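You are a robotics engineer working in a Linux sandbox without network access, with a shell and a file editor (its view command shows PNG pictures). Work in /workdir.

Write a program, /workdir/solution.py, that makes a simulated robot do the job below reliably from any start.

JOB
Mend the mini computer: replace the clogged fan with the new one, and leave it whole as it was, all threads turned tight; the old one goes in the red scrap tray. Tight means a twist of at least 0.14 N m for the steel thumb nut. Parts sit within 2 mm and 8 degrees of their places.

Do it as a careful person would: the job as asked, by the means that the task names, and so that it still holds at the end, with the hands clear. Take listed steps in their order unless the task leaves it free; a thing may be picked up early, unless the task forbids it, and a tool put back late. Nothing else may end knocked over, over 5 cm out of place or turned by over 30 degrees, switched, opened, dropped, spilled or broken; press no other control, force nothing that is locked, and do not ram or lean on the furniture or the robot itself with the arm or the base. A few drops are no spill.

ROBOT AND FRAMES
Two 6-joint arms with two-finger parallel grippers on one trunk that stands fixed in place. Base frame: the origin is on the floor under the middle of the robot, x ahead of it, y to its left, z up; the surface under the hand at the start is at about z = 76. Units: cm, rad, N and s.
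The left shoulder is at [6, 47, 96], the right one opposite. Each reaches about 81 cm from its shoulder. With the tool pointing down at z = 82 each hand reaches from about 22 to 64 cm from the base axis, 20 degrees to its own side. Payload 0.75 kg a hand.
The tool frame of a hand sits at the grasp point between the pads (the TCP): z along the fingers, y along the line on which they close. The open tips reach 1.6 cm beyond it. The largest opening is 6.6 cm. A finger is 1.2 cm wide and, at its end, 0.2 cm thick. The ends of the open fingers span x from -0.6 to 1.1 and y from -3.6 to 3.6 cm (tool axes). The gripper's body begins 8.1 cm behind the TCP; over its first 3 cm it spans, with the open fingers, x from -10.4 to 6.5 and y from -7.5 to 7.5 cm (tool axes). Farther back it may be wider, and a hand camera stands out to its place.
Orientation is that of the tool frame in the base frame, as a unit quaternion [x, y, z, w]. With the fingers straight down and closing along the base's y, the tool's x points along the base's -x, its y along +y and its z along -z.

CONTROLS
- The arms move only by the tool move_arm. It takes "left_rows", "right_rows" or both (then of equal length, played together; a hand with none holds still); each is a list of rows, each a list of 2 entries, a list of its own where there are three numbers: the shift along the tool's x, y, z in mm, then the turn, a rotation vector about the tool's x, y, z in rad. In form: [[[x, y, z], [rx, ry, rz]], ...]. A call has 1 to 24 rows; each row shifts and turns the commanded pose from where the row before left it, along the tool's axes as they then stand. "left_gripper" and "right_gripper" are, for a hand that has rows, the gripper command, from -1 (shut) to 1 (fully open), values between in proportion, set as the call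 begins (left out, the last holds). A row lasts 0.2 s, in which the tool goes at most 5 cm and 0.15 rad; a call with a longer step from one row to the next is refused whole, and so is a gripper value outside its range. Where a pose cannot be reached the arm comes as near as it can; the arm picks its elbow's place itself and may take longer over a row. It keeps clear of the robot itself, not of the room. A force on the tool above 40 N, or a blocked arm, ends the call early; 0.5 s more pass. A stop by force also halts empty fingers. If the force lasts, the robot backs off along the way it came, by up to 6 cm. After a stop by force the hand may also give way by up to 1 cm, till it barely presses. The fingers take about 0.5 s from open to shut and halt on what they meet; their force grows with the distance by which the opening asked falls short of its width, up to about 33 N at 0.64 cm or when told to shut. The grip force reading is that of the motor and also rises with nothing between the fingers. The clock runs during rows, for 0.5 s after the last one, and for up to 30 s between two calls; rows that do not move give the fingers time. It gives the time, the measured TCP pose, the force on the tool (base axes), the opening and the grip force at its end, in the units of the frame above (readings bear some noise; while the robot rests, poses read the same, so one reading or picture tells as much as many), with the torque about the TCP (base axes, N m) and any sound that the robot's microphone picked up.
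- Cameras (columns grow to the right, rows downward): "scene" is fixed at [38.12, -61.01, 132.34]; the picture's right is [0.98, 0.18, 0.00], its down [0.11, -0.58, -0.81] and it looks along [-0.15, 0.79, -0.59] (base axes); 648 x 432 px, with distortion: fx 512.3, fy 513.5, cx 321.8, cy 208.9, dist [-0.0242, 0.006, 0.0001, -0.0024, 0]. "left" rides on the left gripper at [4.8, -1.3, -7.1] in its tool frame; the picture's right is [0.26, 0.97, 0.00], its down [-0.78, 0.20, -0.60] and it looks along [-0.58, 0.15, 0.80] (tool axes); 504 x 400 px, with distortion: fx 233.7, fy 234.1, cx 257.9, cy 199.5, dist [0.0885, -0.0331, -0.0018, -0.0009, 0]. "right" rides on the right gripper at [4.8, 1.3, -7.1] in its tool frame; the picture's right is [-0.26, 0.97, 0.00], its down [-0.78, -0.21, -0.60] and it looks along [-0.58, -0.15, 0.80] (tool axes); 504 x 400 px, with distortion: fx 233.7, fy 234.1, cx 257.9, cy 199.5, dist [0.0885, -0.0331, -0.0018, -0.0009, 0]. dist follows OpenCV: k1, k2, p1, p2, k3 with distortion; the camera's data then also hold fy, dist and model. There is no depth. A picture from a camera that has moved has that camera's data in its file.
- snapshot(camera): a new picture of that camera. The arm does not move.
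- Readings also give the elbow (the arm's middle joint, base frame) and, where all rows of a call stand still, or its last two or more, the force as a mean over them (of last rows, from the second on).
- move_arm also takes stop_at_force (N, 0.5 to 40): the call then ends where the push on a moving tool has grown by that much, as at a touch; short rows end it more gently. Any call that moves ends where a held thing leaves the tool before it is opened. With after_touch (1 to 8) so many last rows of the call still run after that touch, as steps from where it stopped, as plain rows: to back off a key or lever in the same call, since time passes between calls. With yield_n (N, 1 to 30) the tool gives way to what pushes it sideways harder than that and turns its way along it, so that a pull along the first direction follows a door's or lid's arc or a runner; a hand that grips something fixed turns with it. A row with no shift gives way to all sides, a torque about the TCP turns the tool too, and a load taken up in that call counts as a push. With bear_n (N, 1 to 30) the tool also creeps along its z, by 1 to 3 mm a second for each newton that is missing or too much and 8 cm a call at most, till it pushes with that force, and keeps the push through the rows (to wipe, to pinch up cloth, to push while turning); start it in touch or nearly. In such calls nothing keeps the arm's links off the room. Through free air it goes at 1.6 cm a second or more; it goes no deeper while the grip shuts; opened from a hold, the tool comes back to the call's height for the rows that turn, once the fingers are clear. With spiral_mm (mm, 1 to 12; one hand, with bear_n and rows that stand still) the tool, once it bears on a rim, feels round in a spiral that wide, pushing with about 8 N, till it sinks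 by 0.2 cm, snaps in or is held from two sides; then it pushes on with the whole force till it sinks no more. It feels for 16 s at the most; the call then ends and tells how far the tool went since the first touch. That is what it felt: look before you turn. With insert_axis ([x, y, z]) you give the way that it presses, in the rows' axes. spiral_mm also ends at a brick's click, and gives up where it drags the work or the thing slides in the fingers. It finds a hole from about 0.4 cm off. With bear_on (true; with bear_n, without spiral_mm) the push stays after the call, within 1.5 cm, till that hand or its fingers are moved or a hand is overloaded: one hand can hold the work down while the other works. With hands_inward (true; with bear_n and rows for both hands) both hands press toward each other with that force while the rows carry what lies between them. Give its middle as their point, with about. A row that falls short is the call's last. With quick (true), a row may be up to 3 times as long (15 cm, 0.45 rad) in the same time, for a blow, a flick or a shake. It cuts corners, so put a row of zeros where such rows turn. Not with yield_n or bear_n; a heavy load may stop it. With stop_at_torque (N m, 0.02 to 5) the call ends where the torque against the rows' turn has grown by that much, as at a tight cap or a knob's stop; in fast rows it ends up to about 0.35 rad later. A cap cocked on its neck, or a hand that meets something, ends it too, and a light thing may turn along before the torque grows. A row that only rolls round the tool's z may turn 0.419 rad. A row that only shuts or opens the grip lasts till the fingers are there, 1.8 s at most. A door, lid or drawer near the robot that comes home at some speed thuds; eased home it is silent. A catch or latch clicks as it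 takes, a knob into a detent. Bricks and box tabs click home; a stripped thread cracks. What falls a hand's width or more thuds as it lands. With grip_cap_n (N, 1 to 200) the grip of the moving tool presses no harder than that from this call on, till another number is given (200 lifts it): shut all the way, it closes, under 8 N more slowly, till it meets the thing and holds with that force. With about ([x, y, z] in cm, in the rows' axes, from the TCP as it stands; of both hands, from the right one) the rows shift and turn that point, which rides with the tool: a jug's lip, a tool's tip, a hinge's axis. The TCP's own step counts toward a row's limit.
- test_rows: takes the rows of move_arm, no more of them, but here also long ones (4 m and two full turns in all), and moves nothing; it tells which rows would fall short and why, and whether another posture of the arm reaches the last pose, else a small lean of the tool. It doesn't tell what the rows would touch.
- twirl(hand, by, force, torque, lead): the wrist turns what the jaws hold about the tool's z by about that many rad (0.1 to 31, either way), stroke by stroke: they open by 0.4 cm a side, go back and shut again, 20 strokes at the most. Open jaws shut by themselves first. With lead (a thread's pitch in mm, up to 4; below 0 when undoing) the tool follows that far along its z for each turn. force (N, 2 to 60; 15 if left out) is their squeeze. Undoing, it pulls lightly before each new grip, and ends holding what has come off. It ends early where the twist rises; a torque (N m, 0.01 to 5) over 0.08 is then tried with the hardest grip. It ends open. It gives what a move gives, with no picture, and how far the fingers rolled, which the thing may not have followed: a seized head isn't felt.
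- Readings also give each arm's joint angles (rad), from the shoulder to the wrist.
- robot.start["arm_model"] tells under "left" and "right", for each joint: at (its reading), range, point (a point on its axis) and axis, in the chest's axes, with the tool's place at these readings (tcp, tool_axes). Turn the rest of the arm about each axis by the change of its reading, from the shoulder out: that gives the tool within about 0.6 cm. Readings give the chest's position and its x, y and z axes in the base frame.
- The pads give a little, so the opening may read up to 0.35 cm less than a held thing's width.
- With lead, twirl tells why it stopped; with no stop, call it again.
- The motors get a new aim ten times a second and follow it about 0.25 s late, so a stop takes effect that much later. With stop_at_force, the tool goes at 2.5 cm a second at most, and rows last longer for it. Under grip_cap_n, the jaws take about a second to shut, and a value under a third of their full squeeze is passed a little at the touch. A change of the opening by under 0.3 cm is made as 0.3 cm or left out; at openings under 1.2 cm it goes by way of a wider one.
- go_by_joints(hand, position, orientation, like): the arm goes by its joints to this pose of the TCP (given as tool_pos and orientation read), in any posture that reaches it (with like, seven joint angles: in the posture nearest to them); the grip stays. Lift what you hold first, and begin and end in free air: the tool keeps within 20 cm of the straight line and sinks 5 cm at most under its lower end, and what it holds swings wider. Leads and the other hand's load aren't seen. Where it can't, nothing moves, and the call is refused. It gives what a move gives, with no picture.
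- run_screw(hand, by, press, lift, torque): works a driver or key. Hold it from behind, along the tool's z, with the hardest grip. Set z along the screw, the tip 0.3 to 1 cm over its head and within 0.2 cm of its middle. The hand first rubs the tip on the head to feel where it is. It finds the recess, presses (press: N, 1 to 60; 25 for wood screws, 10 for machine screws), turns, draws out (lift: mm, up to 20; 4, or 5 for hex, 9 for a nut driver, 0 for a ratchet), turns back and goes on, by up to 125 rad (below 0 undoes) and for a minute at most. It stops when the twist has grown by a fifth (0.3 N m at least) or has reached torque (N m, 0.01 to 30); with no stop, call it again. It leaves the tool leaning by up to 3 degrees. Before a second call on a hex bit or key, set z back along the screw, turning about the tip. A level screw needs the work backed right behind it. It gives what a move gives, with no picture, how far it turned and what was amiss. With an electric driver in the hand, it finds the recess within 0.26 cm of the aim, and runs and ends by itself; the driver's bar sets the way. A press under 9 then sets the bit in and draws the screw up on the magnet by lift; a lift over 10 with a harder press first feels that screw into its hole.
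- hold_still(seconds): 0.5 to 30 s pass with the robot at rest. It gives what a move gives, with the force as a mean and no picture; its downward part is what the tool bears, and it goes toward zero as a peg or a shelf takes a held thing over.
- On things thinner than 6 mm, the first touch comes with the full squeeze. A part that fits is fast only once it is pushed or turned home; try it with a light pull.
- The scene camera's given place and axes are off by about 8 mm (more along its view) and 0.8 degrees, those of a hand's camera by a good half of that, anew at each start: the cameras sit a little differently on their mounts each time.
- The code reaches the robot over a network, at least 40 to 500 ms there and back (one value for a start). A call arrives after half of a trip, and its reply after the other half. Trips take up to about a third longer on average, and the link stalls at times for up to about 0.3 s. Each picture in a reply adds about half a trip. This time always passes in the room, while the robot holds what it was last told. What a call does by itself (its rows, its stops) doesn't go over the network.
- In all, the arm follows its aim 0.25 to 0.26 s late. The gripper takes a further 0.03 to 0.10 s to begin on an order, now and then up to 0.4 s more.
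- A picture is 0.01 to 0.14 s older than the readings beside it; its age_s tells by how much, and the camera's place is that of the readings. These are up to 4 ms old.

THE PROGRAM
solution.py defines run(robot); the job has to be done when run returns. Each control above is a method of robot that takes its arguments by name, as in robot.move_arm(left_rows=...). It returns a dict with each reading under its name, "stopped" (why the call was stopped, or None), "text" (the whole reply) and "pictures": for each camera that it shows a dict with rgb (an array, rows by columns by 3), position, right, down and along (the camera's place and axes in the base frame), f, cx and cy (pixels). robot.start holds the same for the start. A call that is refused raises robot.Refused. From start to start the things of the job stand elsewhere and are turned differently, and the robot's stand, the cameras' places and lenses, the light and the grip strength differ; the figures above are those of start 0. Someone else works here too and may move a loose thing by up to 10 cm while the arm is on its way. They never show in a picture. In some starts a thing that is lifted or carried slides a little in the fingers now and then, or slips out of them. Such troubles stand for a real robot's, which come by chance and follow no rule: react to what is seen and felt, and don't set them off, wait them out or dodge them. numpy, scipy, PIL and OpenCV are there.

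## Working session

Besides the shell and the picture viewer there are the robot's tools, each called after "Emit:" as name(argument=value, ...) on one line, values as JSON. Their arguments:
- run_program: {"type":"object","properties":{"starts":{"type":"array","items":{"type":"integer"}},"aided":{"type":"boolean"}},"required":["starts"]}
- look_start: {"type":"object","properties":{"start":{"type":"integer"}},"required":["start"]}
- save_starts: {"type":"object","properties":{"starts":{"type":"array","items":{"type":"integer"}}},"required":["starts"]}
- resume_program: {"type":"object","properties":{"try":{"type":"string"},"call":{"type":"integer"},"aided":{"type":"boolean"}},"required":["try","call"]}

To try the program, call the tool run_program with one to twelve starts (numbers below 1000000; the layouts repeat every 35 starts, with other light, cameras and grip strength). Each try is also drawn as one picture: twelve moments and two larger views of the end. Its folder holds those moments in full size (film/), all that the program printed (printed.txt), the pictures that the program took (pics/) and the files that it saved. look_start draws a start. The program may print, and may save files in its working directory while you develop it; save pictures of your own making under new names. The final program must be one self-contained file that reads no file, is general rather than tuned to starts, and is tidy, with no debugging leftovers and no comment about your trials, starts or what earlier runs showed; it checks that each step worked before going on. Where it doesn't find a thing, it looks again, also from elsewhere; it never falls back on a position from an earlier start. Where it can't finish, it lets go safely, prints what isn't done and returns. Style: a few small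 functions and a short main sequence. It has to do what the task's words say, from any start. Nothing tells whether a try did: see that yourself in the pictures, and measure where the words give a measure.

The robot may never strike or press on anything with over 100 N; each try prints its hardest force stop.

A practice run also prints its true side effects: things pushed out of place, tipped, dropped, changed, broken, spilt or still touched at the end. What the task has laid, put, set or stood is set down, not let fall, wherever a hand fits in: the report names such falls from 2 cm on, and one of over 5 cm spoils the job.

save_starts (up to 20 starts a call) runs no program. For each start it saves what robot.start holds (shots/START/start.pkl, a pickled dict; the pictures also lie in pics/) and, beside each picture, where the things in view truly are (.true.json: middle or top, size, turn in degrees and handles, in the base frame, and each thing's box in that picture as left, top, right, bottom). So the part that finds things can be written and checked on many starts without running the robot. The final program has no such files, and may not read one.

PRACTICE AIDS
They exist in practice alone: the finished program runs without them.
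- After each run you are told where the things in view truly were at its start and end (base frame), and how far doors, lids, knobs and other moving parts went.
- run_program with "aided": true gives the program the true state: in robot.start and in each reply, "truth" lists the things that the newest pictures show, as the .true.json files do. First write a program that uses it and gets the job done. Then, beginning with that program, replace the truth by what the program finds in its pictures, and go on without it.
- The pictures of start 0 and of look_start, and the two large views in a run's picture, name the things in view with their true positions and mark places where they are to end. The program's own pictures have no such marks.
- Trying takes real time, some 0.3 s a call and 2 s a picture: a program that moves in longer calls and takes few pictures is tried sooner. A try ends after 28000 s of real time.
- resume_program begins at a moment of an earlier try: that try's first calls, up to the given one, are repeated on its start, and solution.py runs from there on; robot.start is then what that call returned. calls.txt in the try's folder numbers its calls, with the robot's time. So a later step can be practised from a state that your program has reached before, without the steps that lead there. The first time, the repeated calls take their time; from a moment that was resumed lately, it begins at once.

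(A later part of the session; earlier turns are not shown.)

```bash
cd /workdir/dev; cat ed.py; cat src/h_job.py
```

```text
def sub(f,a,b,n=1):
    f='/workdir/dev/src/'+[x for x in __import__('os').listdir('/workdir/dev/src') if x.startswith(f)][0];s=open(f).read()
    assert s.count(a)>=1,('missing',a)
    assert n==0 or s.count(a)==n,('count',s.count(a),a)
    open(f,'w').write(s.replace(a,b))
def cut(f,a,b,new):
    f='/workdir/dev/src/'+[x for x in __import__('os').listdir('/workdir/dev/src') if x.startswith(f)][0];s=open(f).read()
    i=s.index(a);j=s.index(b,i+1) if b else len(s);open(f,'w').write(s[:i]+new+s[j:])
# ---------------------------------------------------------------- the job

THREAD_TURN, THREAD_DEPTH = 38, .5
TIGHT = .14
CROSSWISE = 1.25


def look_round(bench):
    """Find the things and the free parts of the top, and get to know both hands."""
    bench.top.survey(bench.scene(), 200, [])
    for thing in bench.others():
        thing.lay(None)
    for thing in (bench.tray, bench.case, bench.new_fan):
        if not bench.spot(thing):
            raise Trouble(f"the {thing.name} is not to be seen")
    for hand in sorted(bench.hands, key=lambda hand: hand is bench.nearest_hand(bench.case)):
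        thing = bench.case if hand is bench.nearest_hand(bench.case) else min(
            (bench.case, bench.tray), key=lambda thing: norm(thing.place[:2] - hand.shoulder))
        for _ in bench.overlook(bench.use(hand), thing.place, 11):
            if hand.mount_score < .8:
                hand.calibrate()
            hand.grip(6.6)
            if hand.mount_score and bench.search(hand, thing):
                bench.top.survey(hand.view(), 30, bench.others())
        if not hand.mount_score:
            raise Trouble(f"the {hand.side} camera does not see its fingers")
        for x in (42, 28):
            bench.travel(hand, on_table((x, 26 * hand.sign, 0), 18) @ grasp(0, 0))
            bench.top.survey(hand.view(), 42, bench.others())
    bench.home = bench.stand = bench.case.place
    bench.top.clear(bench.case, 2)


def places_near(bench, middle):
    """Places round a given one where the case has room, and how far from it they are."""
    shifts = np.array(list(itertools.product(range(-16, 17), range(-16, 17), np.arange(-10, 11) * .15)))
    room = bench.room(bench.case, middle + shifts)
    return middle + shifts[room > 0], (norm(shifts * [1, 1, 9], axis=1) - np.minimum(room, 2))[room > 0]


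def shift_case(bench, places, costs):
    """Set the case at the cheapest of these places; tells whether a hand was fit to."""
    case = bench.case
    hand, hold = bench.choose(case, lambda hand, hold: bench.best_place(hand, case, hold, places, costs)[0])
    if hand:
        place = bench.best_place(hand, case, hold, places, costs)[1]
        bench.take(hand, case, hold)
        bench.set_down(hand, place)
        bench.stand = case.place
    return hand is not None


def suits(bench, hand, places, spare):
    """Where a hand reaches both studs from straight above, and the other hand one of them aslant."""
    studs = [places[:, :2] + end * STUD * np.c_[np.cos(places[:, 2]), np.sin(places[:, 2])] for end in (1, -1)]
    return ((norm(studs - hand.shoulder, axis=2).max(0) < 58.5 - spare)
            & (norm(studs - hand.partner.shoulder, axis=2).min(0) < 72 - spare))


def has_crept(bench):
    """Whether the case, which turns a little with its nuts, has left its stand and come close to something."""
    case = bench.case
    return abs(wrap(case.place[2] - bench.stand[2])) > .2 and bench.room(case, case.place[None])[0] < .3


def bring_case_near(bench):
    """Move the case if it has crept or the working hand does not reach it well. That is the hand with more room to put things aside."""
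    parking, _ = bench.free_places(bench.lid, lambda places: 0)
    hands = sorted(bench.hands, key=lambda hand: -(norm(parking[:, :2] - hand.shoulder, axis=1) < 56).sum())
    for hand in [bench.worker] if bench.worker else hands:
        places, costs = places_near(bench, bench.stand)
        fit, near = suits(bench, hand, places, 2.5), suits(bench, hand, bench.case.place[None], 0)[0]
        if near and not has_crept(bench) or shift_case(bench, places[fit], costs[fit]) or near:
            bench.worker = hand
            return hand
    raise Trouble("the case cannot be brought within reach")


def nut_height(nut):
    return THREAD_DEPTH * np.clip(nut.undone / THREAD_TURN, 0, 1)


def over_stud(bench, nut, height, along=.15):
    """The tool's pose, in the case's frame, round a nut that is this high above the lid, with the lid in the camera's view."""
    for turn in (.4, 0, .8, -.4, 1.2):
        pose = raised(frame(nut.seat), height) @ grasp(.35, (nut.seat[0] < 0) * PI + bench.worker.sign * turn, along=along)
        if bench.worker.solve(bench.case.pose @ pose, roll=2.7) is not None:
            return pose
    raise Trouble("a nut is out of reach")


def pinch_nut(hand, nut):
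    hand.grip(0)
    if not 1.7 < hand.opening < 2.3:
        nut.lay(place_of(hand.pose), LID_TOP, fallen=True)
        raise Trouble("the fingers missed the nut")


def come_to_nut(bench, nut):
    hand = bench.use(bring_case_near(bench))
    pose = over_stud(bench, nut, nut_height(nut))
    hand.grip(3.6)
    bench.approach(hand, bench.case, pose, 1.7)
    hand.settle(bench.case.pose @ pose, .2, .5)
    pinch_nut(hand, nut)


def regrip(bench, nut, turn):
    """Let go of the nut, centre the hand on it anew and take it again, ready for a turn."""
    hand, case, height = bench.worker, bench.case, nut_height(nut)
    hand.press(0)
    if has_crept(bench):
        hand.grip(3.3)
        come_to_nut(bench, nut)
    pose = over_stud(bench, nut, height)
    hand.grip(3.3)
    hand.roll(hand.roll_for(case.pose @ pose))
    with case.seen_as(np.vstack([SHUT_CASE, moved(NUT, raised(frame(nut.seat), height))])):
        bench.align(hand, case, pose, .17)
    hand.wind_up(turn)
    pinch_nut(hand, nut)


def turn_nut(bench, nut, by, press, twist, step=.41):
    """Turn a nut, bearing on it so that the case stays put. Tells whether that was ended by a twist of so many N m."""
    hand = bench.worker
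    regrip(bench, nut, by)
    hand.press(press)
    start = hand.angles[5]
    try:
        return hand.roll(by, step, stop_at_torque=twist)
    finally:
        nut.undone += hand.spin * (hand.angles[5] - start)


def take_off_nut(bench, nut):
    if nut.place is not None:
        return
    come_to_nut(bench, nut)
    binds = 0
    for _ in range(14):
        if turn_nut(bench, nut, STROKE, min(7 + binds, 13), min(.05 + .01 * binds, .1)):
            binds += 1
            turn_nut(bench, nut, .4, 15, .4, .1)
        if nut.undone > THREAD_TURN + 3:
            regrip(bench, nut, 0)
            if lift_from_case(bench, nut, THREAD_DEPTH, 1):
                return bench.put_aside(bench.worker)
    raise Trouble("a nut does not come off")


def lift_from_case(bench, part, height, rise):
    """Grip a part at a height over its seat and lift it; if the case comes along, set it down again."""
    hand, low, seat = bench.worker, bench.worker.pose, raised(frame(part.seat), height)
    bench.close_on(hand, part, bench.case.pose @ seat)
    hand.heard = ""
    for more in np.arange(.3, 3, .4):
        hand.go(raised(low, rise + more), .3, touching=True)
        risen = hand.pose[2, 3] - low[2, 3]
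        if risen > rise:
            break
    if "pop" in hand.heard or hand.left_behind(bench.case, seat[:3, 3], risen):
        return True
    hand.go(low, .3, touching=True)
    hand.load = None
    return False


def over_lid(bench, height):
    """The handier of the tool's two poses, in the case's frame, round a lid at this height."""
    return min((raised(hold, height) for hold in bench.lid.grasps), key=lambda pose: bench.effort(bench.worker, bench.case.pose @ pose, bench.case))


def take_off_lid(bench):
    """The held lid hides the case, so it is rolled crosswise to show that the case has stayed down."""
    if bench.lid.place is not None:
        return
    bench.case.edges = SHUT_CASE
    hand, case, lid = bench.use(bring_case_near(bench)), bench.case, bench.lid
    pose = over_lid(bench, RIM + .15)
    hand.grip(6.6)
    bench.approach(hand, case, pose, 1.3)
    bench.align(hand, case, pose, .1)
    bench.close_on(hand, lid, raised(case.pose, RIM))
    low, turn, case.edges = hand.pose, -CROSSWISE * np.sign(hand.spin * hand.angles[5]), CLOGGED_CASE
    hand.settle(raised(low, 3.3), .3, .4)
    hand.roll(turn)
    with case.seen_as(CASE_ENDS):
        stayed = hand.look(case)
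    if not stayed:
        hand.roll(-turn)
        hand.go(raised(low, .3), .3, touching=True)
        bench.release(hand, 4)
        lid.lay(case.place, RIM, fallen=True)
        raise Trouble("the case came up with the lid")
    bench.put_aside(hand)


def plan_pull(bench):
    """Poses in the case's frame for the hand that pulls the fan and for the one that pinches a stud, well apart."""
    case, worker, helper, options = bench.case, bench.worker, bench.worker.partner, []
    pulls = [grasp(SEAT + .35, yaw, tilt) for yaw in (PI / 2, -PI / 2) for tilt in (0, .25, -.25, .5, -.5)]
    pinches = [frame([end * STUD, 0, 3.6], [0, 0, yaw]) @ frame(turn=[0, PI + tilt, 0]) @ frame([-.38, 0, -1.1])
               for end in (1, -1) for yaw in np.arange(24) * PI / 12 for tilt in (.5, .65, .8, -.7, -.85, -1)]
    pulls, pinches = ([pose for pose in poses if hand.reaches(case.pose @ pose, raised(case.pose @ pose, 6))
                       and bench.clearance(hand, case.pose @ pose, 5, case) > .2] for hand, poses in ((worker, pulls), (helper, pinches)))
    for pull, pinch in itertools.product(pulls, pinches):
        middles, radii = helper.spheres(pinch, .5)
        apart = min((norm(middles[:, None] - others, axis=2) - radii[:, None] - sizes).min()
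                    for others, sizes in (worker.spheres(raised(pull, rise), 4.8) for rise in (0, 2, 4, 6)))
        if apart > -.3:
            options.append((min(apart, .8) - norm(pull[:2, 2]) + .5 * min(pinch[2, 0], 0), pull, pinch))
    if not options:
        places, costs = places_near(bench, case.place)
        fit = suits(bench, worker, places, 2.5) & (np.abs(places[:, 2] - case.place[2]) > .4)
        shift_case(bench, places[fit], costs[fit])
        raise Trouble("the hands could not both get at the case where it stood")
    return max(options, key=lambda option: option[0])[1:]


def pull_old_fan(bench):
    """The fan is a push fit, so one hand holds the case down by a stud while the other pulls."""
    case, worker = bench.case, bring_case_near(bench)
    helper, (pull, pinch) = worker.partner, plan_pull(bench)
    case.edges = CLOGGED_CASE
    bench.use(helper).grip(5)
    bench.approach(helper, case, pinch, 2.2)
    helper.grip(2.4)
    helper.settle(case.pose @ pinch, .2, .5)
    helper.grip(0)
    if helper.opening < .2:
        raise Trouble("the fingers missed the stud")
    helper.press(6)
    worker.grip(4.8)
    bench.approach(worker, case, pull, 3, 3)
    bench.align(worker, case, raised(pull, 1.2), .15)
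    bench.align(worker, case, pull, .2)
    case.edges = EMPTY_CASE
    if not lift_from_case(bench, bench.old_fan, 0, 1.7):
        case.edges = CLOGGED_CASE
        raise Trouble("the old fan does not come out")
    worker.go(raised(worker.pose, 3))
    helper.relax()
    helper.grip(1.6)
    helper.go(raised(helper.pose @ frame([0, 0, -2]), .7), .5)
    helper.go(helper.pose @ frame([0, 0, -7]))
    bench.rest(helper)


def scrap_old_fan(bench):
    fan, tray = bench.old_fan, bench.tray

    def into_tray(hand, hold):
        places = tray.place + np.outer(np.arange(24), [0, 0, PI / 12])
        return bench.best_place(hand, fan, hold, places, np.zeros(24), .4)

    if fan.place is None:
        pull_old_fan(bench)
    for _ in range(5):
        if fan.place is not None and tray.distance(fan.pose[:3, 3]) == 0:
            return
        hand = next((hand for hand in bench.hands if hand.load), None)
        if hand is None:
            hand, hold = bench.choose(fan, lambda hand, hold: into_tray(hand, hold)[0])
            if hand:
                bench.take(hand, fan, hold)
        place = hand and into_tray(hand, inv(hand.in_hand))[1]
        if place is None:
            bench.pass_on(fan, bench.nearest_hand(tray))
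            continue
        pose = frame([0, 0, .4], [0, 0, place[2] - tray.place[2]])
        bench.approach(hand, tray, pose @ inv(hand.in_hand), 3)
        bench.set_down(hand, place_of(tray.pose @ pose), .4)
    raise Trouble("the old fan does not get to the tray")


def take_upright(bench, thing, fits=lambda hold: True):
    """Take a thing from straight above with the working hand, passing it nearer first if need be."""
    for _ in range(4):
        hand, hold = bench.choose(thing, lambda hand, hold: 0 if hand is bench.worker and hold[2, 2] < -.999 and fits(hold) else np.inf)
        if hand:
            return bench.take(hand, thing, hold)
        bench.pass_on(thing, bench.worker)
    raise Trouble(f"the {thing.name} does not get within reach")


def search_pattern(width, count=20):
    """Offsets that spiral out from a point."""
    return [width * np.sqrt(i / count) * np.array([np.cos(2.4 * i), np.sin(2.4 * i), 0]) for i in range(count)]


def snap_in(hand, pose):
    """Press the held thing home, harder and harder. Tells whether it was heard to snap."""
    hand.heard = ""
    with contextlib.suppress(Trouble):
        hand.go(pose, .25, touching=True)
        for force in (12, 18, *range(22, 44, 3)):
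            if hand.push < 26 and "snap" not in hand.heard:
                hand.press(force)
    hand.press(0)
    return "snap" in hand.heard


def fit_new_fan(bench):
    hand, case, fan = bench.worker, bench.case, bench.new_fan
    take_upright(bench, fan)
    seats = [frame([0, 0, SEAT], [0, 0, quarter * PI / 2]) for quarter in range(4)]
    seat = min((seat for seat in seats if abs((seat @ inv(hand.in_hand))[0, 1]) > .7),
               key=lambda seat: abs(hand.roll_for(case.pose @ seat @ inv(hand.in_hand)) + hand.spin * hand.angles[5]))
    bench.approach(hand, case, seat @ inv(hand.in_hand), 3.3)
    for offset in search_pattern(.15, 5):
        hand.check_load()
        pose = frame(offset) @ seat @ inv(hand.in_hand)
        bench.align(hand, case, raised(pose, 1.4), .15)
        bench.align(hand, case, raised(pose, .7), .1)
        if snap_in(hand, case.pose @ pose):
            case.edges = WALLS
            return bench.release(hand, 4.5)
    raise Trouble("the new fan does not snap in")


def put_on_lid(bench):
    """The lid is lined up crosswise and rolled back; then it tries for the studs, a little apart each time."""
    hand, case, lid = bench.use(bring_case_near(bench)), bench.case, bench.lid
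    bench.travel(hand, case.pose @ raised(over_lid(bench, RIM), 5))
    if lid.place is None:
        return check_lid(bench)
    case.edges = WALLS
    bench.find(hand, case)
    take_upright(bench, lid, lambda hold: hand.solve(case.pose @ raised(hold, RIM), roll=2.9) is not None)

    def holding(offset, height):
        return raised(frame(offset), height) @ inv(hand.in_hand)

    turn = -CROSSWISE * np.sign(hand.spin * hand.wanted[5] + hand.roll_for(case.pose @ holding((0, 0, 0), RIM)))
    across = frame(turn=[0, 0, -turn])
    with case.seen_as(CASE_ENDS):
        bench.align(hand, case, holding((0, 0, 0), STUD_TOP + 1.2) @ across, .3)
    for offset in search_pattern(.26):
        hand.check_load()
        with case.seen_as(CASE_ENDS):
            bench.align(hand, case, holding(offset, STUD_TOP + .6) @ across, .08)
        hand.roll(hand.roll_for(case.pose @ holding(offset, STUD_TOP + .6)))
        for height in (STUD_TOP + .1, STUD_TOP - .4, STUD_TOP - .9, RIM - .2):
            hand.go(case.pose @ holding(offset, height), .25, touching=True)
            ends = apply(hand.check_load(), [[STUD, 0, 0], [-STUD, 0, 0]])[:, 2] - TABLE
            if ends.max() > max(height, RIM) + .45:
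                break
        else:
            bench.release(hand, 4)
            return check_lid(bench)
        hand.relax()
        hand.settle(raised(hand.pose, STUD_TOP + .6 - ends.min()), .2, .3)
        hand.roll(turn)
    raise Trouble("the lid does not go over the studs")


def check_lid(bench):
    case, lid = bench.case, bench.lid
    lid.lay(case.place, RIM, fallen=True)
    if not bench.worker.look(lid) or lid.lie[0] > RIM + .15 or norm(lid.lie[1:]) > .1:
        raise Trouble("the lid does not lie flat on the case")
    lid.lay(None)
    case.edges = SHUT_CASE


def put_on_nut(bench, nut):
    hand, case = bring_case_near(bench), bench.case
    nut.undone = THREAD_TURN
    take_upright(bench, nut)
    hand.check_load()

    def holding(offset, height):
        pose = frame(offset) @ over_stud(bench, nut, height - LID_TOP, 0)
        return pose @ frame([0, 0, 1.95] - hand.in_hand[:3, 3])

    bench.approach(hand, case, holding((0, 0, 0), STUD_TOP), 1.5)
    for offset in search_pattern(.3):
        hand.check_load()
        bench.align(hand, case, holding(offset, STUD_TOP + .35), .08)
        hand.go(case.pose @ holding(offset, STUD_TOP - .55), .25, touching=True)
        for force, depth in ((6, .4), (9, .27)):
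            hand.press(force)
            hand.roll(.25)
            hand.roll(-.25)
            bench.find(hand, case)
            if hand.check_load()[2, 3] < TABLE + STUD_TOP - depth:
                hand.load = None
                return hand.relax()
        hand.relax()
        hand.go(raised(hand.pose, .5), .3)
    raise Trouble("a nut does not go on its stud")


def screw_on_nut(bench, nut):
    """Run the nut down in strokes. Where it binds, turn it slowly under a hard press till the twist is well over tight."""
    hand, binds = bench.worker, 0
    (come_to_nut if nut.place is None else put_on_nut)(bench, nut)
    for _ in range(16):
        press, step = (13, .2) if nut.undone < 1.3 * STROKE else (8, .41)
        if not turn_nut(bench, nut, -STROKE, press, .05, step):
            continue
        seated = nut.undone < 3
        if turn_nut(bench, nut, -.5, min(15 + 3 * binds, 24), max(1.45 - .1 * binds, 1.1) * TIGHT, .05):
            if seated:
                hand.grip(3.6)
                return hand.lift(4)
            turn_nut(bench, nut, 2, 13, .1)
        binds += seated
    raise Trouble("a nut does not get tight")


def put_case_back(bench):
    def astray():
        shift = bench.case.place - bench.home
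        return norm(shift[:2]) > 4 or abs(wrap(shift[2])) > .43

    bench.survey(bench.use(bench.worker), bench.case)
    if astray():
        shift_case(bench, *places_near(bench, bench.home))
    if astray():
        raise Trouble("the case is not back in its place")


def let_go(bench):
    """After trouble: note what has slipped away, and lift the empty hands clear."""
    for hand in bench.hands:
        if hand.load and abs(hand.opening - hand.load.size[1]) > .6:
            hand.load.lay(place_of(hand.pose @ hand.in_hand), fallen=True)
            hand.load = None
        if hand.load is None and hand.pose[2, 3] < TABLE + 10:
            hand.relax()
            hand.grip(hand.opening + 1)
            hand.go(hand.above(hand.pose @ frame([0, 0, -3]), 3), 1)


def fit_posture(picture, nut, tip, yaw):
    """The score, x and y of a nut that is tipped in a given way."""
    place, spread = np.r_[nut.place[:2], yaw], np.array([.3, .3, .2, .03, .03, .12])
    edges = nut_outline(tip, on_table(place, nut.lie[0]), picture.camera)
    places = place + np.array(list(itertools.product(np.arange(-1.2, 1.3, .1), np.arange(-1.2, 1.3, .1), [0])))
    pose = on_table(places[picture.contrast(edges, places, nut.lie[0], .1).argmax()], nut.lie[0])
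    score, x, _ = picture.fit(edges, lambda x: inv(picture.camera) @ pose @ frame(*np.split(spread * x, 2)), np.zeros(6), 3)
    return score - .004 * x @ x + .08 * (tip > 1), *apply(pose, (spread * x)[:3])[:2]


def examine_nut(bench, hand, nut):
    """Tell from three sides how a nut is tipped, and whether it is there at all."""
    postures = [(0, 0), (PI, PI), *itertools.product((.8, PI / 2), np.arange(18) * PI / 9)]
    pictures = [hand.view() for _ in bench.overlook(hand, nut.place, 8 + nut.lie[0])]
    for picture, decoy in itertools.product(pictures, bench.decoys(nut)):
        picture.hide(*decoy)
    fits = np.array([[fit_posture(picture, nut, *posture) for picture in pictures] for posture in postures])
    best = fits[..., 0].mean(1).argmax()
    if fits[best, :, 0].mean() > .45:
        nut.tip, nut.place = postures[best][0], np.r_[np.median(fits[best, :, 1:], 0), postures[best][1]]
    return fits[best, :, 0].mean() > .45


def find_nut(bench, hand, nut):
    """Seek a fallen nut at grey spots of the table, where its rims seem to show, and where it was last."""
    last, grey, clues = (nut.place, nut.lie[0]), 0, []
    for _ in bench.overlook(hand, nut.place, 13):
        grey = np.maximum(grey, bench.top.greyness(hand.view(), bench.others(nut)))
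        if bench.search(hand, nut):
            clues.append((nut.place, nut.lie[0]))
        nut.lay(*last, fallen=True)
    for rank in (0, 2):
        spot = bench.top.cells.reshape(-1, 3)[grey.argmax()]
        if grey.max() > .05:
            clues.insert(rank, (spot * [1, 1, 0], 0))
        grey *= norm(bench.top.cells - spot, axis=2) > 2.5
    for clue in clues + [(last[0], height) for height in {last[1], 0}]:
        nut.lay(*clue, fallen=True)
        if examine_nut(bench, hand, nut):
            return
    raise Trouble("a nut is not to be found")


def right_nut(bench, nut):
    """Take a tipped nut with the hand aslant, and set it down with the hand tilted the other way. Tells whether a hand was fit to."""
    holds = [grasp(.15 if nut.tip == PI else .45, yaw + turn, share * tilt) for yaw in np.arange(-2, 3) * .6 * (nut.tip == PI)
             for turn, tilt in ((0, .62), (PI, -.8)) for share in (1, .5, 0)]
    hand, hold = bench.choose(nut, lambda hand, hold: norm(nut.place[:2] - hand.shoulder) / 10 - 15 * abs(hold[2, 0]) - 3 * hold[2, 0], holds)
    if hand is None:
        return False
    bench.use(hand).grip(4.2)
    for above in (4, 1.8):
        bench.travel(hand, raised(nut.pose @ hold, above))
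        with nut.seen_as(nut_outline(nut.tip, nut.pose, hand.pose @ hand.mount)):
            hand.look(nut)
    hand.settle(nut.pose @ hold, .15, .5)
    bench.close_on(hand, nut, nut.pose)
    way, middle = np.sign(hold[1, 1]), apply(hand.in_hand @ resting(nut.tip), [0, 0, .875])
    turn = min(nut.tip, way * np.arcsin(hold[2, 0]) + .61 + .09 * way)
    nut.tip -= turn
    hand.in_hand = frame(middle, [0, way * turn, 0]) @ frame(turn=turn_of(hand.in_hand))
    hand.in_hand = hand.in_hand @ frame(-apply(resting(nut.tip), [0, 0, .875]))
    bench.put_aside(hand)
    nut.fallen = True
    return True


def drag_free(bench, thing):
    """Slide a thing into the open, with the fingertips on its top."""
    hand, others = bench.use(bench.nearest_hand(thing)), bench.others(thing)

    def merit(way):
        gaps = [min(other.distance(apply(frame(share * way) @ thing.pose, thing.edges[:, :3])).min() for other in others)
                for share in np.arange(1, 6) / 5]
        return (np.minimum(gaps, 2).sum() + 5 * min(bench.room(thing, (thing.place + way)[None])[0], 1)
                - max(norm((thing.place + way)[:2] - hand.shoulder) - 54, 0))

    way = max((5 * np.array([np.cos(angle), np.sin(angle), 0]) for angle in np.arange(16) * PI / 8), key=merit)
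    top = frame(apply(thing.pose, [0, 0, thing.size[2]]))
    poses = [top @ grasp(-.5 * abs(np.sin(tilt)), yaw, tilt) for yaw in np.arange(8) * PI / 4 for tilt in (0, .3, .6)]
    pose = min(poses, key=lambda pose: sum(bench.effort(hand, frame(share * way) @ pose, thing, *others) for share in (0, 1)))
    hand.grip(0)
    bench.travel(hand, raised(pose, 2))
    for goal in (pose, frame(way) @ pose):
        hand.go(raised(goal, -1.2), .3, touching=True)
    hand.lift(4)
    thing.lay(thing.place + way, fallen=True)


def lift_free(bench, thing):
    """Take a thing that lies askew by any grasp, level it and put it aside. Tells whether a hand was fit to."""
    hand, hold = bench.choose(thing, lambda hand, hold: .5 * abs(hold[0, 3]), thing.spare_grasps)
    if hand:
        top = apply(thing.pose, thing.corners()[::2])[:, 2].max() - TABLE
        bench.take(hand, thing, hold)
        hand.go(on_table(place_of(hand.pose @ hand.in_hand), top) @ inv(hand.in_hand), .3, touching=True)
        bench.put_aside(hand)
    return hand is not None


def recover(bench, thing):
    """Find a thing that has fallen. Unless it is back on its seat, see that it lies flat on the table, with room for the fingers."""
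    hand, struck = bench.use(bench.nearest_hand(thing)), []
    hand.grip(6.6)
    thing.fallen = True
    if thing in bench.nuts:
        find_nut(bench, hand, thing)
    else:
        next(bench.overlook(hand, thing.place, 9))
        bench.find(hand, thing)
        struck = [nut for nut in bench.nuts if nut.place is not None and thing.distance(nut.pose[:3, 3]) < 3]
    for nut in struck:
        nut.fallen = True
    flat = norm(thing.lie[1:]) < .12 and not thing.tip
    if flat and thing.seat and norm((apply(inv(bench.case.pose), thing.pose[:3, 3]) - thing.seat) * [1, 1, .4 if thing in bench.nuts else 1]) < .4:
        return thing.lay(None)
    if flat and thing.lie[0] < .8:
        thing.lay(thing.place, .4 * (bench.tray.distance(raised(thing.pose, .5)[:3, 3]) == 0))
        if thing in (bench.case, bench.tray) or not struck and bench.choose(thing, lambda hand, hold: 0)[0]:
            return
    if not (right_nut if thing.tip else lift_free)(bench, thing):
        drag_free(bench, thing)


def tidy_up(bench):
    """Put aside what is still held, and see to what has fallen."""
    let_go(bench)
    for hand in bench.hands:
        if hand.load:
            bench.put_aside(bench.use(hand))
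    for _ in range(10):
        astray = [thing for thing in bench.others() if thing.fallen or thing.tip]
        if not astray:
            return
        recover(bench, astray[0])
    raise Trouble(f"the {astray[0].name} does not come to lie right")


def attempt(bench, step, *arguments):
    """Do a step, starting it again after trouble. Tells whether it worked."""
    for tries in range(7):
        try:
            if tries:
                tidy_up(bench)
            step(bench, *arguments)
            return True
        except Exception as trouble:
            print(f"{step.__name__.replace('_', ' ')}: {trouble}")
    return False


def put_down(bench):
    """Lower what is held till it rests on something, and open."""
    let_go(bench)
    for hand in bench.hands:
        if hand.load:
            goal = hand.pose
            while hand.pose[2, 3] < goal[2, 3] + .7:
                goal = raised(goal, -.5)
                hand.go(goal, .3, touching=True)
            bench.release(hand, 6)


def withdraw(bench):
    for hand in bench.hands:
        bench.rest(hand)


def run(robot):
    bench = Bench(robot)
    first, second = bench.nuts
    steps = [(look_round,), (take_off_nut, first), (take_off_nut, second), (take_off_lid,), (scrap_old_fan,),
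             (fit_new_fan,), (put_on_lid,), (screw_on_nut, first), (screw_on_nut, second), (put_case_back,)]
    while steps and attempt(bench, *steps[0]):
        del steps[0]
    if steps:
        print("Not done:", ", ".join(step[0].__name__.replace("_", " ") for step in steps))
        if not attempt(bench, tidy_up):
            attempt(bench, put_down)
    attempt(bench, withdraw)
```

```bash
cd /workdir/dev; cat src/a_geom.py src/b_models.py
```

```text
"""Replace the clogged fan of a mini computer, with two soft arms guided by their hand cameras.

Lengths are in cm, angles in rad. A pose is a 4 x 4 matrix; a place is (x, y, yaw) on the table.
"""
import contextlib
import itertools

import cv2
import numpy as np
from scipy.spatial.transform import Rotation

TABLE = 76.0
PI = np.pi


class Trouble(Exception):
    """A step did not work."""


# ---------------------------------------------------------------- geometry

def frame(shift=(0, 0, 0), turn=(0, 0, 0)):
    pose = np.eye(4)
    pose[:3, :3], pose[:3, 3] = cv2.Rodrigues(np.array(turn, float))[0], shift
    return pose


def from_axes(origin, *axes):
    return frame(origin, Rotation.from_matrix(np.transpose(axes)).as_rotvec())


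def turn_of(pose):
    return Rotation.from_matrix(pose[:3, :3]).as_rotvec()


def on_table(place, height=0.0, *lean):
    pose = frame([place[0], place[1], TABLE + height], [0, 0, place[2]])
    return pose @ frame(turn=[*lean, 0]) if lean else pose


def place_of(pose):
    return np.array([pose[0, 3], pose[1, 3], np.arctan2(pose[1, 0], pose[0, 0])])


def raised(pose, by):
    return frame([0, 0, by]) @ pose


def apply(pose, points):
    return np.asarray(points) @ pose[:3, :3].T + pose[:3, 3]


def between(start, end, share):
    turn = frame(turn=share * turn_of(end @ inv(start))) @ frame(turn=turn_of(start))
    return frame(start[:3, 3] + share * (end[:3, 3] - start[:3, 3])) @ turn


def gap(start, end):
    """Distance and angle between two poses."""
    return np.array([norm(end[:3, 3] - start[:3, 3]), norm(turn_of(inv(start) @ end))])


def wrap(angle, period=2 * PI):
    return (angle + period / 2) % period - period / 2


inv, norm = np.linalg.inv, np.linalg.norm


# ---------------------------------------------------------------- edge models
# A row is a point, its tangent (the inside lies to the left), the contrast from outside to inside
# (weights of red, green, blue and of brightness either way) and the direction from which the edge shows.

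DARK, LIGHT, ANY = (-.33, -.33, -.33, 0), (.33, .33, .33, 0), (0, 0, 0, 1)
GREY, RED, BLACK, HOLE = (-.7, 0, .7, .7), (1, -.6, -.4, 0), (.3, -1.4, .5, 0), (.4, -.33, -1, .5)
FRONT, BACK = 1, -1


def line(start, end, contrast, side=0, spacing=.3):
    start, way = np.array(start, float), np.subtract(end, start)
    count, tangent = max(1, round(norm(way) / spacing)), way / norm(way)
    return np.array([[*(start + way * (i + 1) / (count + 1)), *tangent, *contrast, *(side * np.cross(tangent, [0, 0, 1]))]
                     for i in range(count)])


def outline(corners, z, *look, **spacing):
    return np.vstack([line([*a, z], [*b, z], *look, **spacing) for a, b in zip(corners, np.roll(corners, -1, 0))])


def box(half_x, half_y, z, *look, **spacing):
    return outline([(-half_x, -half_y), (half_x, -half_y), (half_x, half_y), (-half_x, half_y)], z, *look, **spacing)


def ring(radius, z, contrast, side=0, count=20):
    return np.array([[radius * cos, radius * sin, z, -sin, cos, 0, *contrast, side * cos, side * sin, 0]
                     for angle in np.arange(count) * 2 * PI / count for cos, sin in [(np.cos(angle), np.sin(angle))]])


def moved(edges, pose):
    return np.c_[apply(pose, edges[:, :3]), edges[:, 3:6] @ pose[:3, :3].T, edges[:, 6:10], edges[:, 10:] @ pose[:3, :3].T]


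STUD, STUD_TOP, RIM, LID_TOP, SEAT = 4.8, 4.3, 2.5, 3.3, 1.4
GUIDE = np.vstack([line([2.2, 2.25, 1.7], [-2.2, 2.25, 1.7], LIGHT, FRONT, .2), line([-2, 2.11, 1.7], [2, 2.11, 1.7], LIGHT, BACK, .2)])
LID_FACE = np.vstack([box(6.1, 2.9, .8, GREY, BACK), box(6.1, 2.9, .8, ANY, FRONT)]
                     + [moved(box(.105, 1.9, .8, DARK, spacing=.5), frame([x, 0, 0])) for x in np.arange(-3.5, 4) * .604])
LID = np.vstack([LID_FACE, box(6.1, 2.9, 0, GREY, FRONT)])
LID_SKIN = np.array(list(itertools.product((-5, -4, -3, 3, 4, 5), (-1.8, -.9, .9, 1.8), [.8])))
VENTS = np.array(list(itertools.product((-2.1, 2.1), (-1.8, 1.8), [LID_TOP])))
BLADES, HUB = np.vstack([ring(1.1, .9, ANY, 0, 11), ring(1.5, .9, ANY, 0, 13)])[:, :3], ring(.4, 1, ANY, 0, 7)[:, :3]
SHUT_CASE = np.vstack([moved(LID_FACE, frame([0, 0, RIM])), box(6.1, 2.9, 0, GREY, FRONT)])
WALLS = np.vstack([box(6.1, 2.9, RIM, GREY, BACK), box(6.1, 2.9, 0, GREY, FRONT), box(5.83, 2.65, RIM, DARK, BACK), box(5.83, 2.65, RIM, ANY, FRONT)])
NEW_FAN = np.vstack([box(2, 2, 1, BLACK, BACK), box(2, 2, 0, BLACK, FRONT), ring(.66, 1.02, LIGHT)])
OLD_FACE = np.vstack([box(2, 2, 1, ANY, FRONT), ring(1.87, 1, DARK), ring(.81, .96, LIGHT)])
OLD_FAN = np.vstack([OLD_FACE, box(2, 2, 1, GREY, BACK), box(2, 2, 0, GREY, FRONT)])
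CLOGGED_CASE = np.vstack([WALLS, moved(np.vstack([OLD_FACE, box(2, 2, 1, ANY, BACK)]), frame([0, 0, SEAT]))])
EMPTY_CASE = np.vstack([WALLS, GUIDE, moved(GUIDE, frame(turn=[0, 0, PI]))])
CASE_ENDS = WALLS[np.abs(WALLS[:, 0]) > 3.5]
NUT = np.vstack([ring(1.05, 1.3, GREY, BACK, 32), ring(1.05, 1.3, ANY, FRONT, 32), ring(1.05, .45, ANY, FRONT, 32), ring(.265, 1.3, ANY, 0, 10)])
NUT_RIMS = np.vstack([ring(1.05, 1.3, GREY, 0, 63), ring(1.05, .45, GREY, 0, 63), ring(.62, 0, GREY, 0, 37),
                      ring(.265, 1.3, HOLE, 0, 32), ring(.34, 0, HOLE, 0, 41)])
NUT_SIDES = np.vstack([line([0, side * radius, middle + side * half], [0, side * radius, middle - side * half], GREY, 0, .1)
                       for side in (1, -1) for radius, middle, half in ((1.05, .875, -.425), (.62, .225, -.225))])
POSTS = np.array([[end * STUD, 0, z] for end in (1, -1) for z in np.arange(1, STUD_TOP, .3)])
TRAY = np.vstack([box(4.25, 5, 2.2, RED, BACK, spacing=.5), box(4.1, 4.85, 0, RED, FRONT, spacing=.5)])


def resting(tip):
    """The pose of a nut that rests on the table, tipped about y: leaning, on its side or upside down."""
    sin, cos = np.sin(tip), np.cos(tip)
    return frame([0, 0, max(1.05 * sin + .425 * abs(cos), .62 * sin + .875 * cos)], [0, tip, 0]) @ frame([0, 0, -.875])


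def nut_outline(tip, pose, camera):
    """The edges of a tipped nut that show to a camera, evenly spread in its view."""
    way = apply(inv(pose @ resting(tip)), camera[:3, 3]) - [0, 0, .875]
    way /= norm(way)
    edges = np.vstack([NUT_RIMS, moved(NUT_SIDES, frame(turn=[0, 0, np.arctan2(way[1], way[0])]))])
    edges[:len(NUT_RIMS), 3:6] *= 1 if way[2] > 0 else -1
    x, y, z = (edges[:, None, :3] + np.arange(.1, 2.5, .1)[:, None] * way).T
    edges = edges[~np.any((np.hypot(x, y) < np.where(z > .45, 1.04, .61)) & (np.abs(z - .65) < .645), 0)]
    return moved(edges[np.diff(np.cumsum(norm(np.cross(edges[:, 3:6], way), axis=1)) // 1.5, prepend=0) > 0], resting(tip))


def finger_outline(opening, sign, length=3.2, corner=.15):
    """Corners of a finger as its hand's camera sees it, in the tool frame."""
    front, back = np.array([.874, .218, 1.6]), np.array([-.106, 0, 1.6])
    front_way, back_way = np.array([.201, .43, -1]), np.array([-.362, .1, -1])
    corners = np.array([front + length * front_way, front + corner * front_way, [.77, 0, 1.6], [0, 0, 1.6],
                        back + corner * back_way, back + length * back_way])
    return (corners + [0, opening / 2, 0]) * [1, sign, 1]


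def finger_edges(opening):
    return np.vstack([line(corners[i], corners[i + 1], DARK if sign > 0 else LIGHT, spacing=.2)
                      for sign in (-1, 1) for corners in [finger_outline(opening, sign)] for i in (0, 2, 4)])


def grasp(tip_height, yaw, tilt=0.0, along=.38):
    """The tool's pose in a thing's frame, with the fingertips round its middle."""
    return frame([0, 0, tip_height + .5 * abs(np.sin(tilt))], [0, 0, yaw]) @ frame(turn=[0, PI + tilt, 0]) @ frame([-along, 0, -1.6])


class Thing:
    """Its lie is its height above the table and its lean about its x and y. One that has fallen may lie anyhow.
    Its skin is the points at which its colour is checked. Of a nut, tip and undone tell how far it is tipped over and unscrewed."""

    def __init__(self, name, edges, size, period, tip_height=.16, tilts=(0,), along=.38, seat=None, skin=None, clean=None):
        self.name, self.edges, self.size, self.period = name, edges, np.array(size), period
        self.seat, self.skin, self.clean = seat, skin, clean
        self.tip = self.undone = 0.0
        yaws, length = np.arange(0, 6.2, period or PI / 4), (size[0] - size[1]) / 2
        self.grasps = [grasp(tip_height, yaw, tilt, along) for tilt in tilts for yaw in yaws]
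        self.spare_grasps = [frame([end * length, 0, 0]) @ grasp(tip_height, yaw, tilt, along)
                             for end in (0, 1, -1) for tilt in (0, .3, -.3) for yaw in yaws]
        self.lay(None)

    def lay(self, place, height=0.0, fallen=False):
        self.place, self.lie, self.fallen = place, np.array([height, 0, 0]), fallen

    @property
    def pose(self):
        return on_table(self.place, *self.lie)

    @contextlib.contextmanager
    def seen_as(self, edges):
        usual, self.edges = self.edges, edges
        try:
            yield
        finally:
            self.edges = usual

    def corners(self):
        return np.array(list(itertools.product((-.5, .5), (-.5, .5), (0, 1)))) * self.size

    def distance(self, points):
        """From points to the thing's box."""
        local = apply(inv(self.pose), points) - [0, 0, self.size[2] / 2]
        return norm(np.maximum(np.abs(local) - self.size / 2, 0), axis=-1)
```

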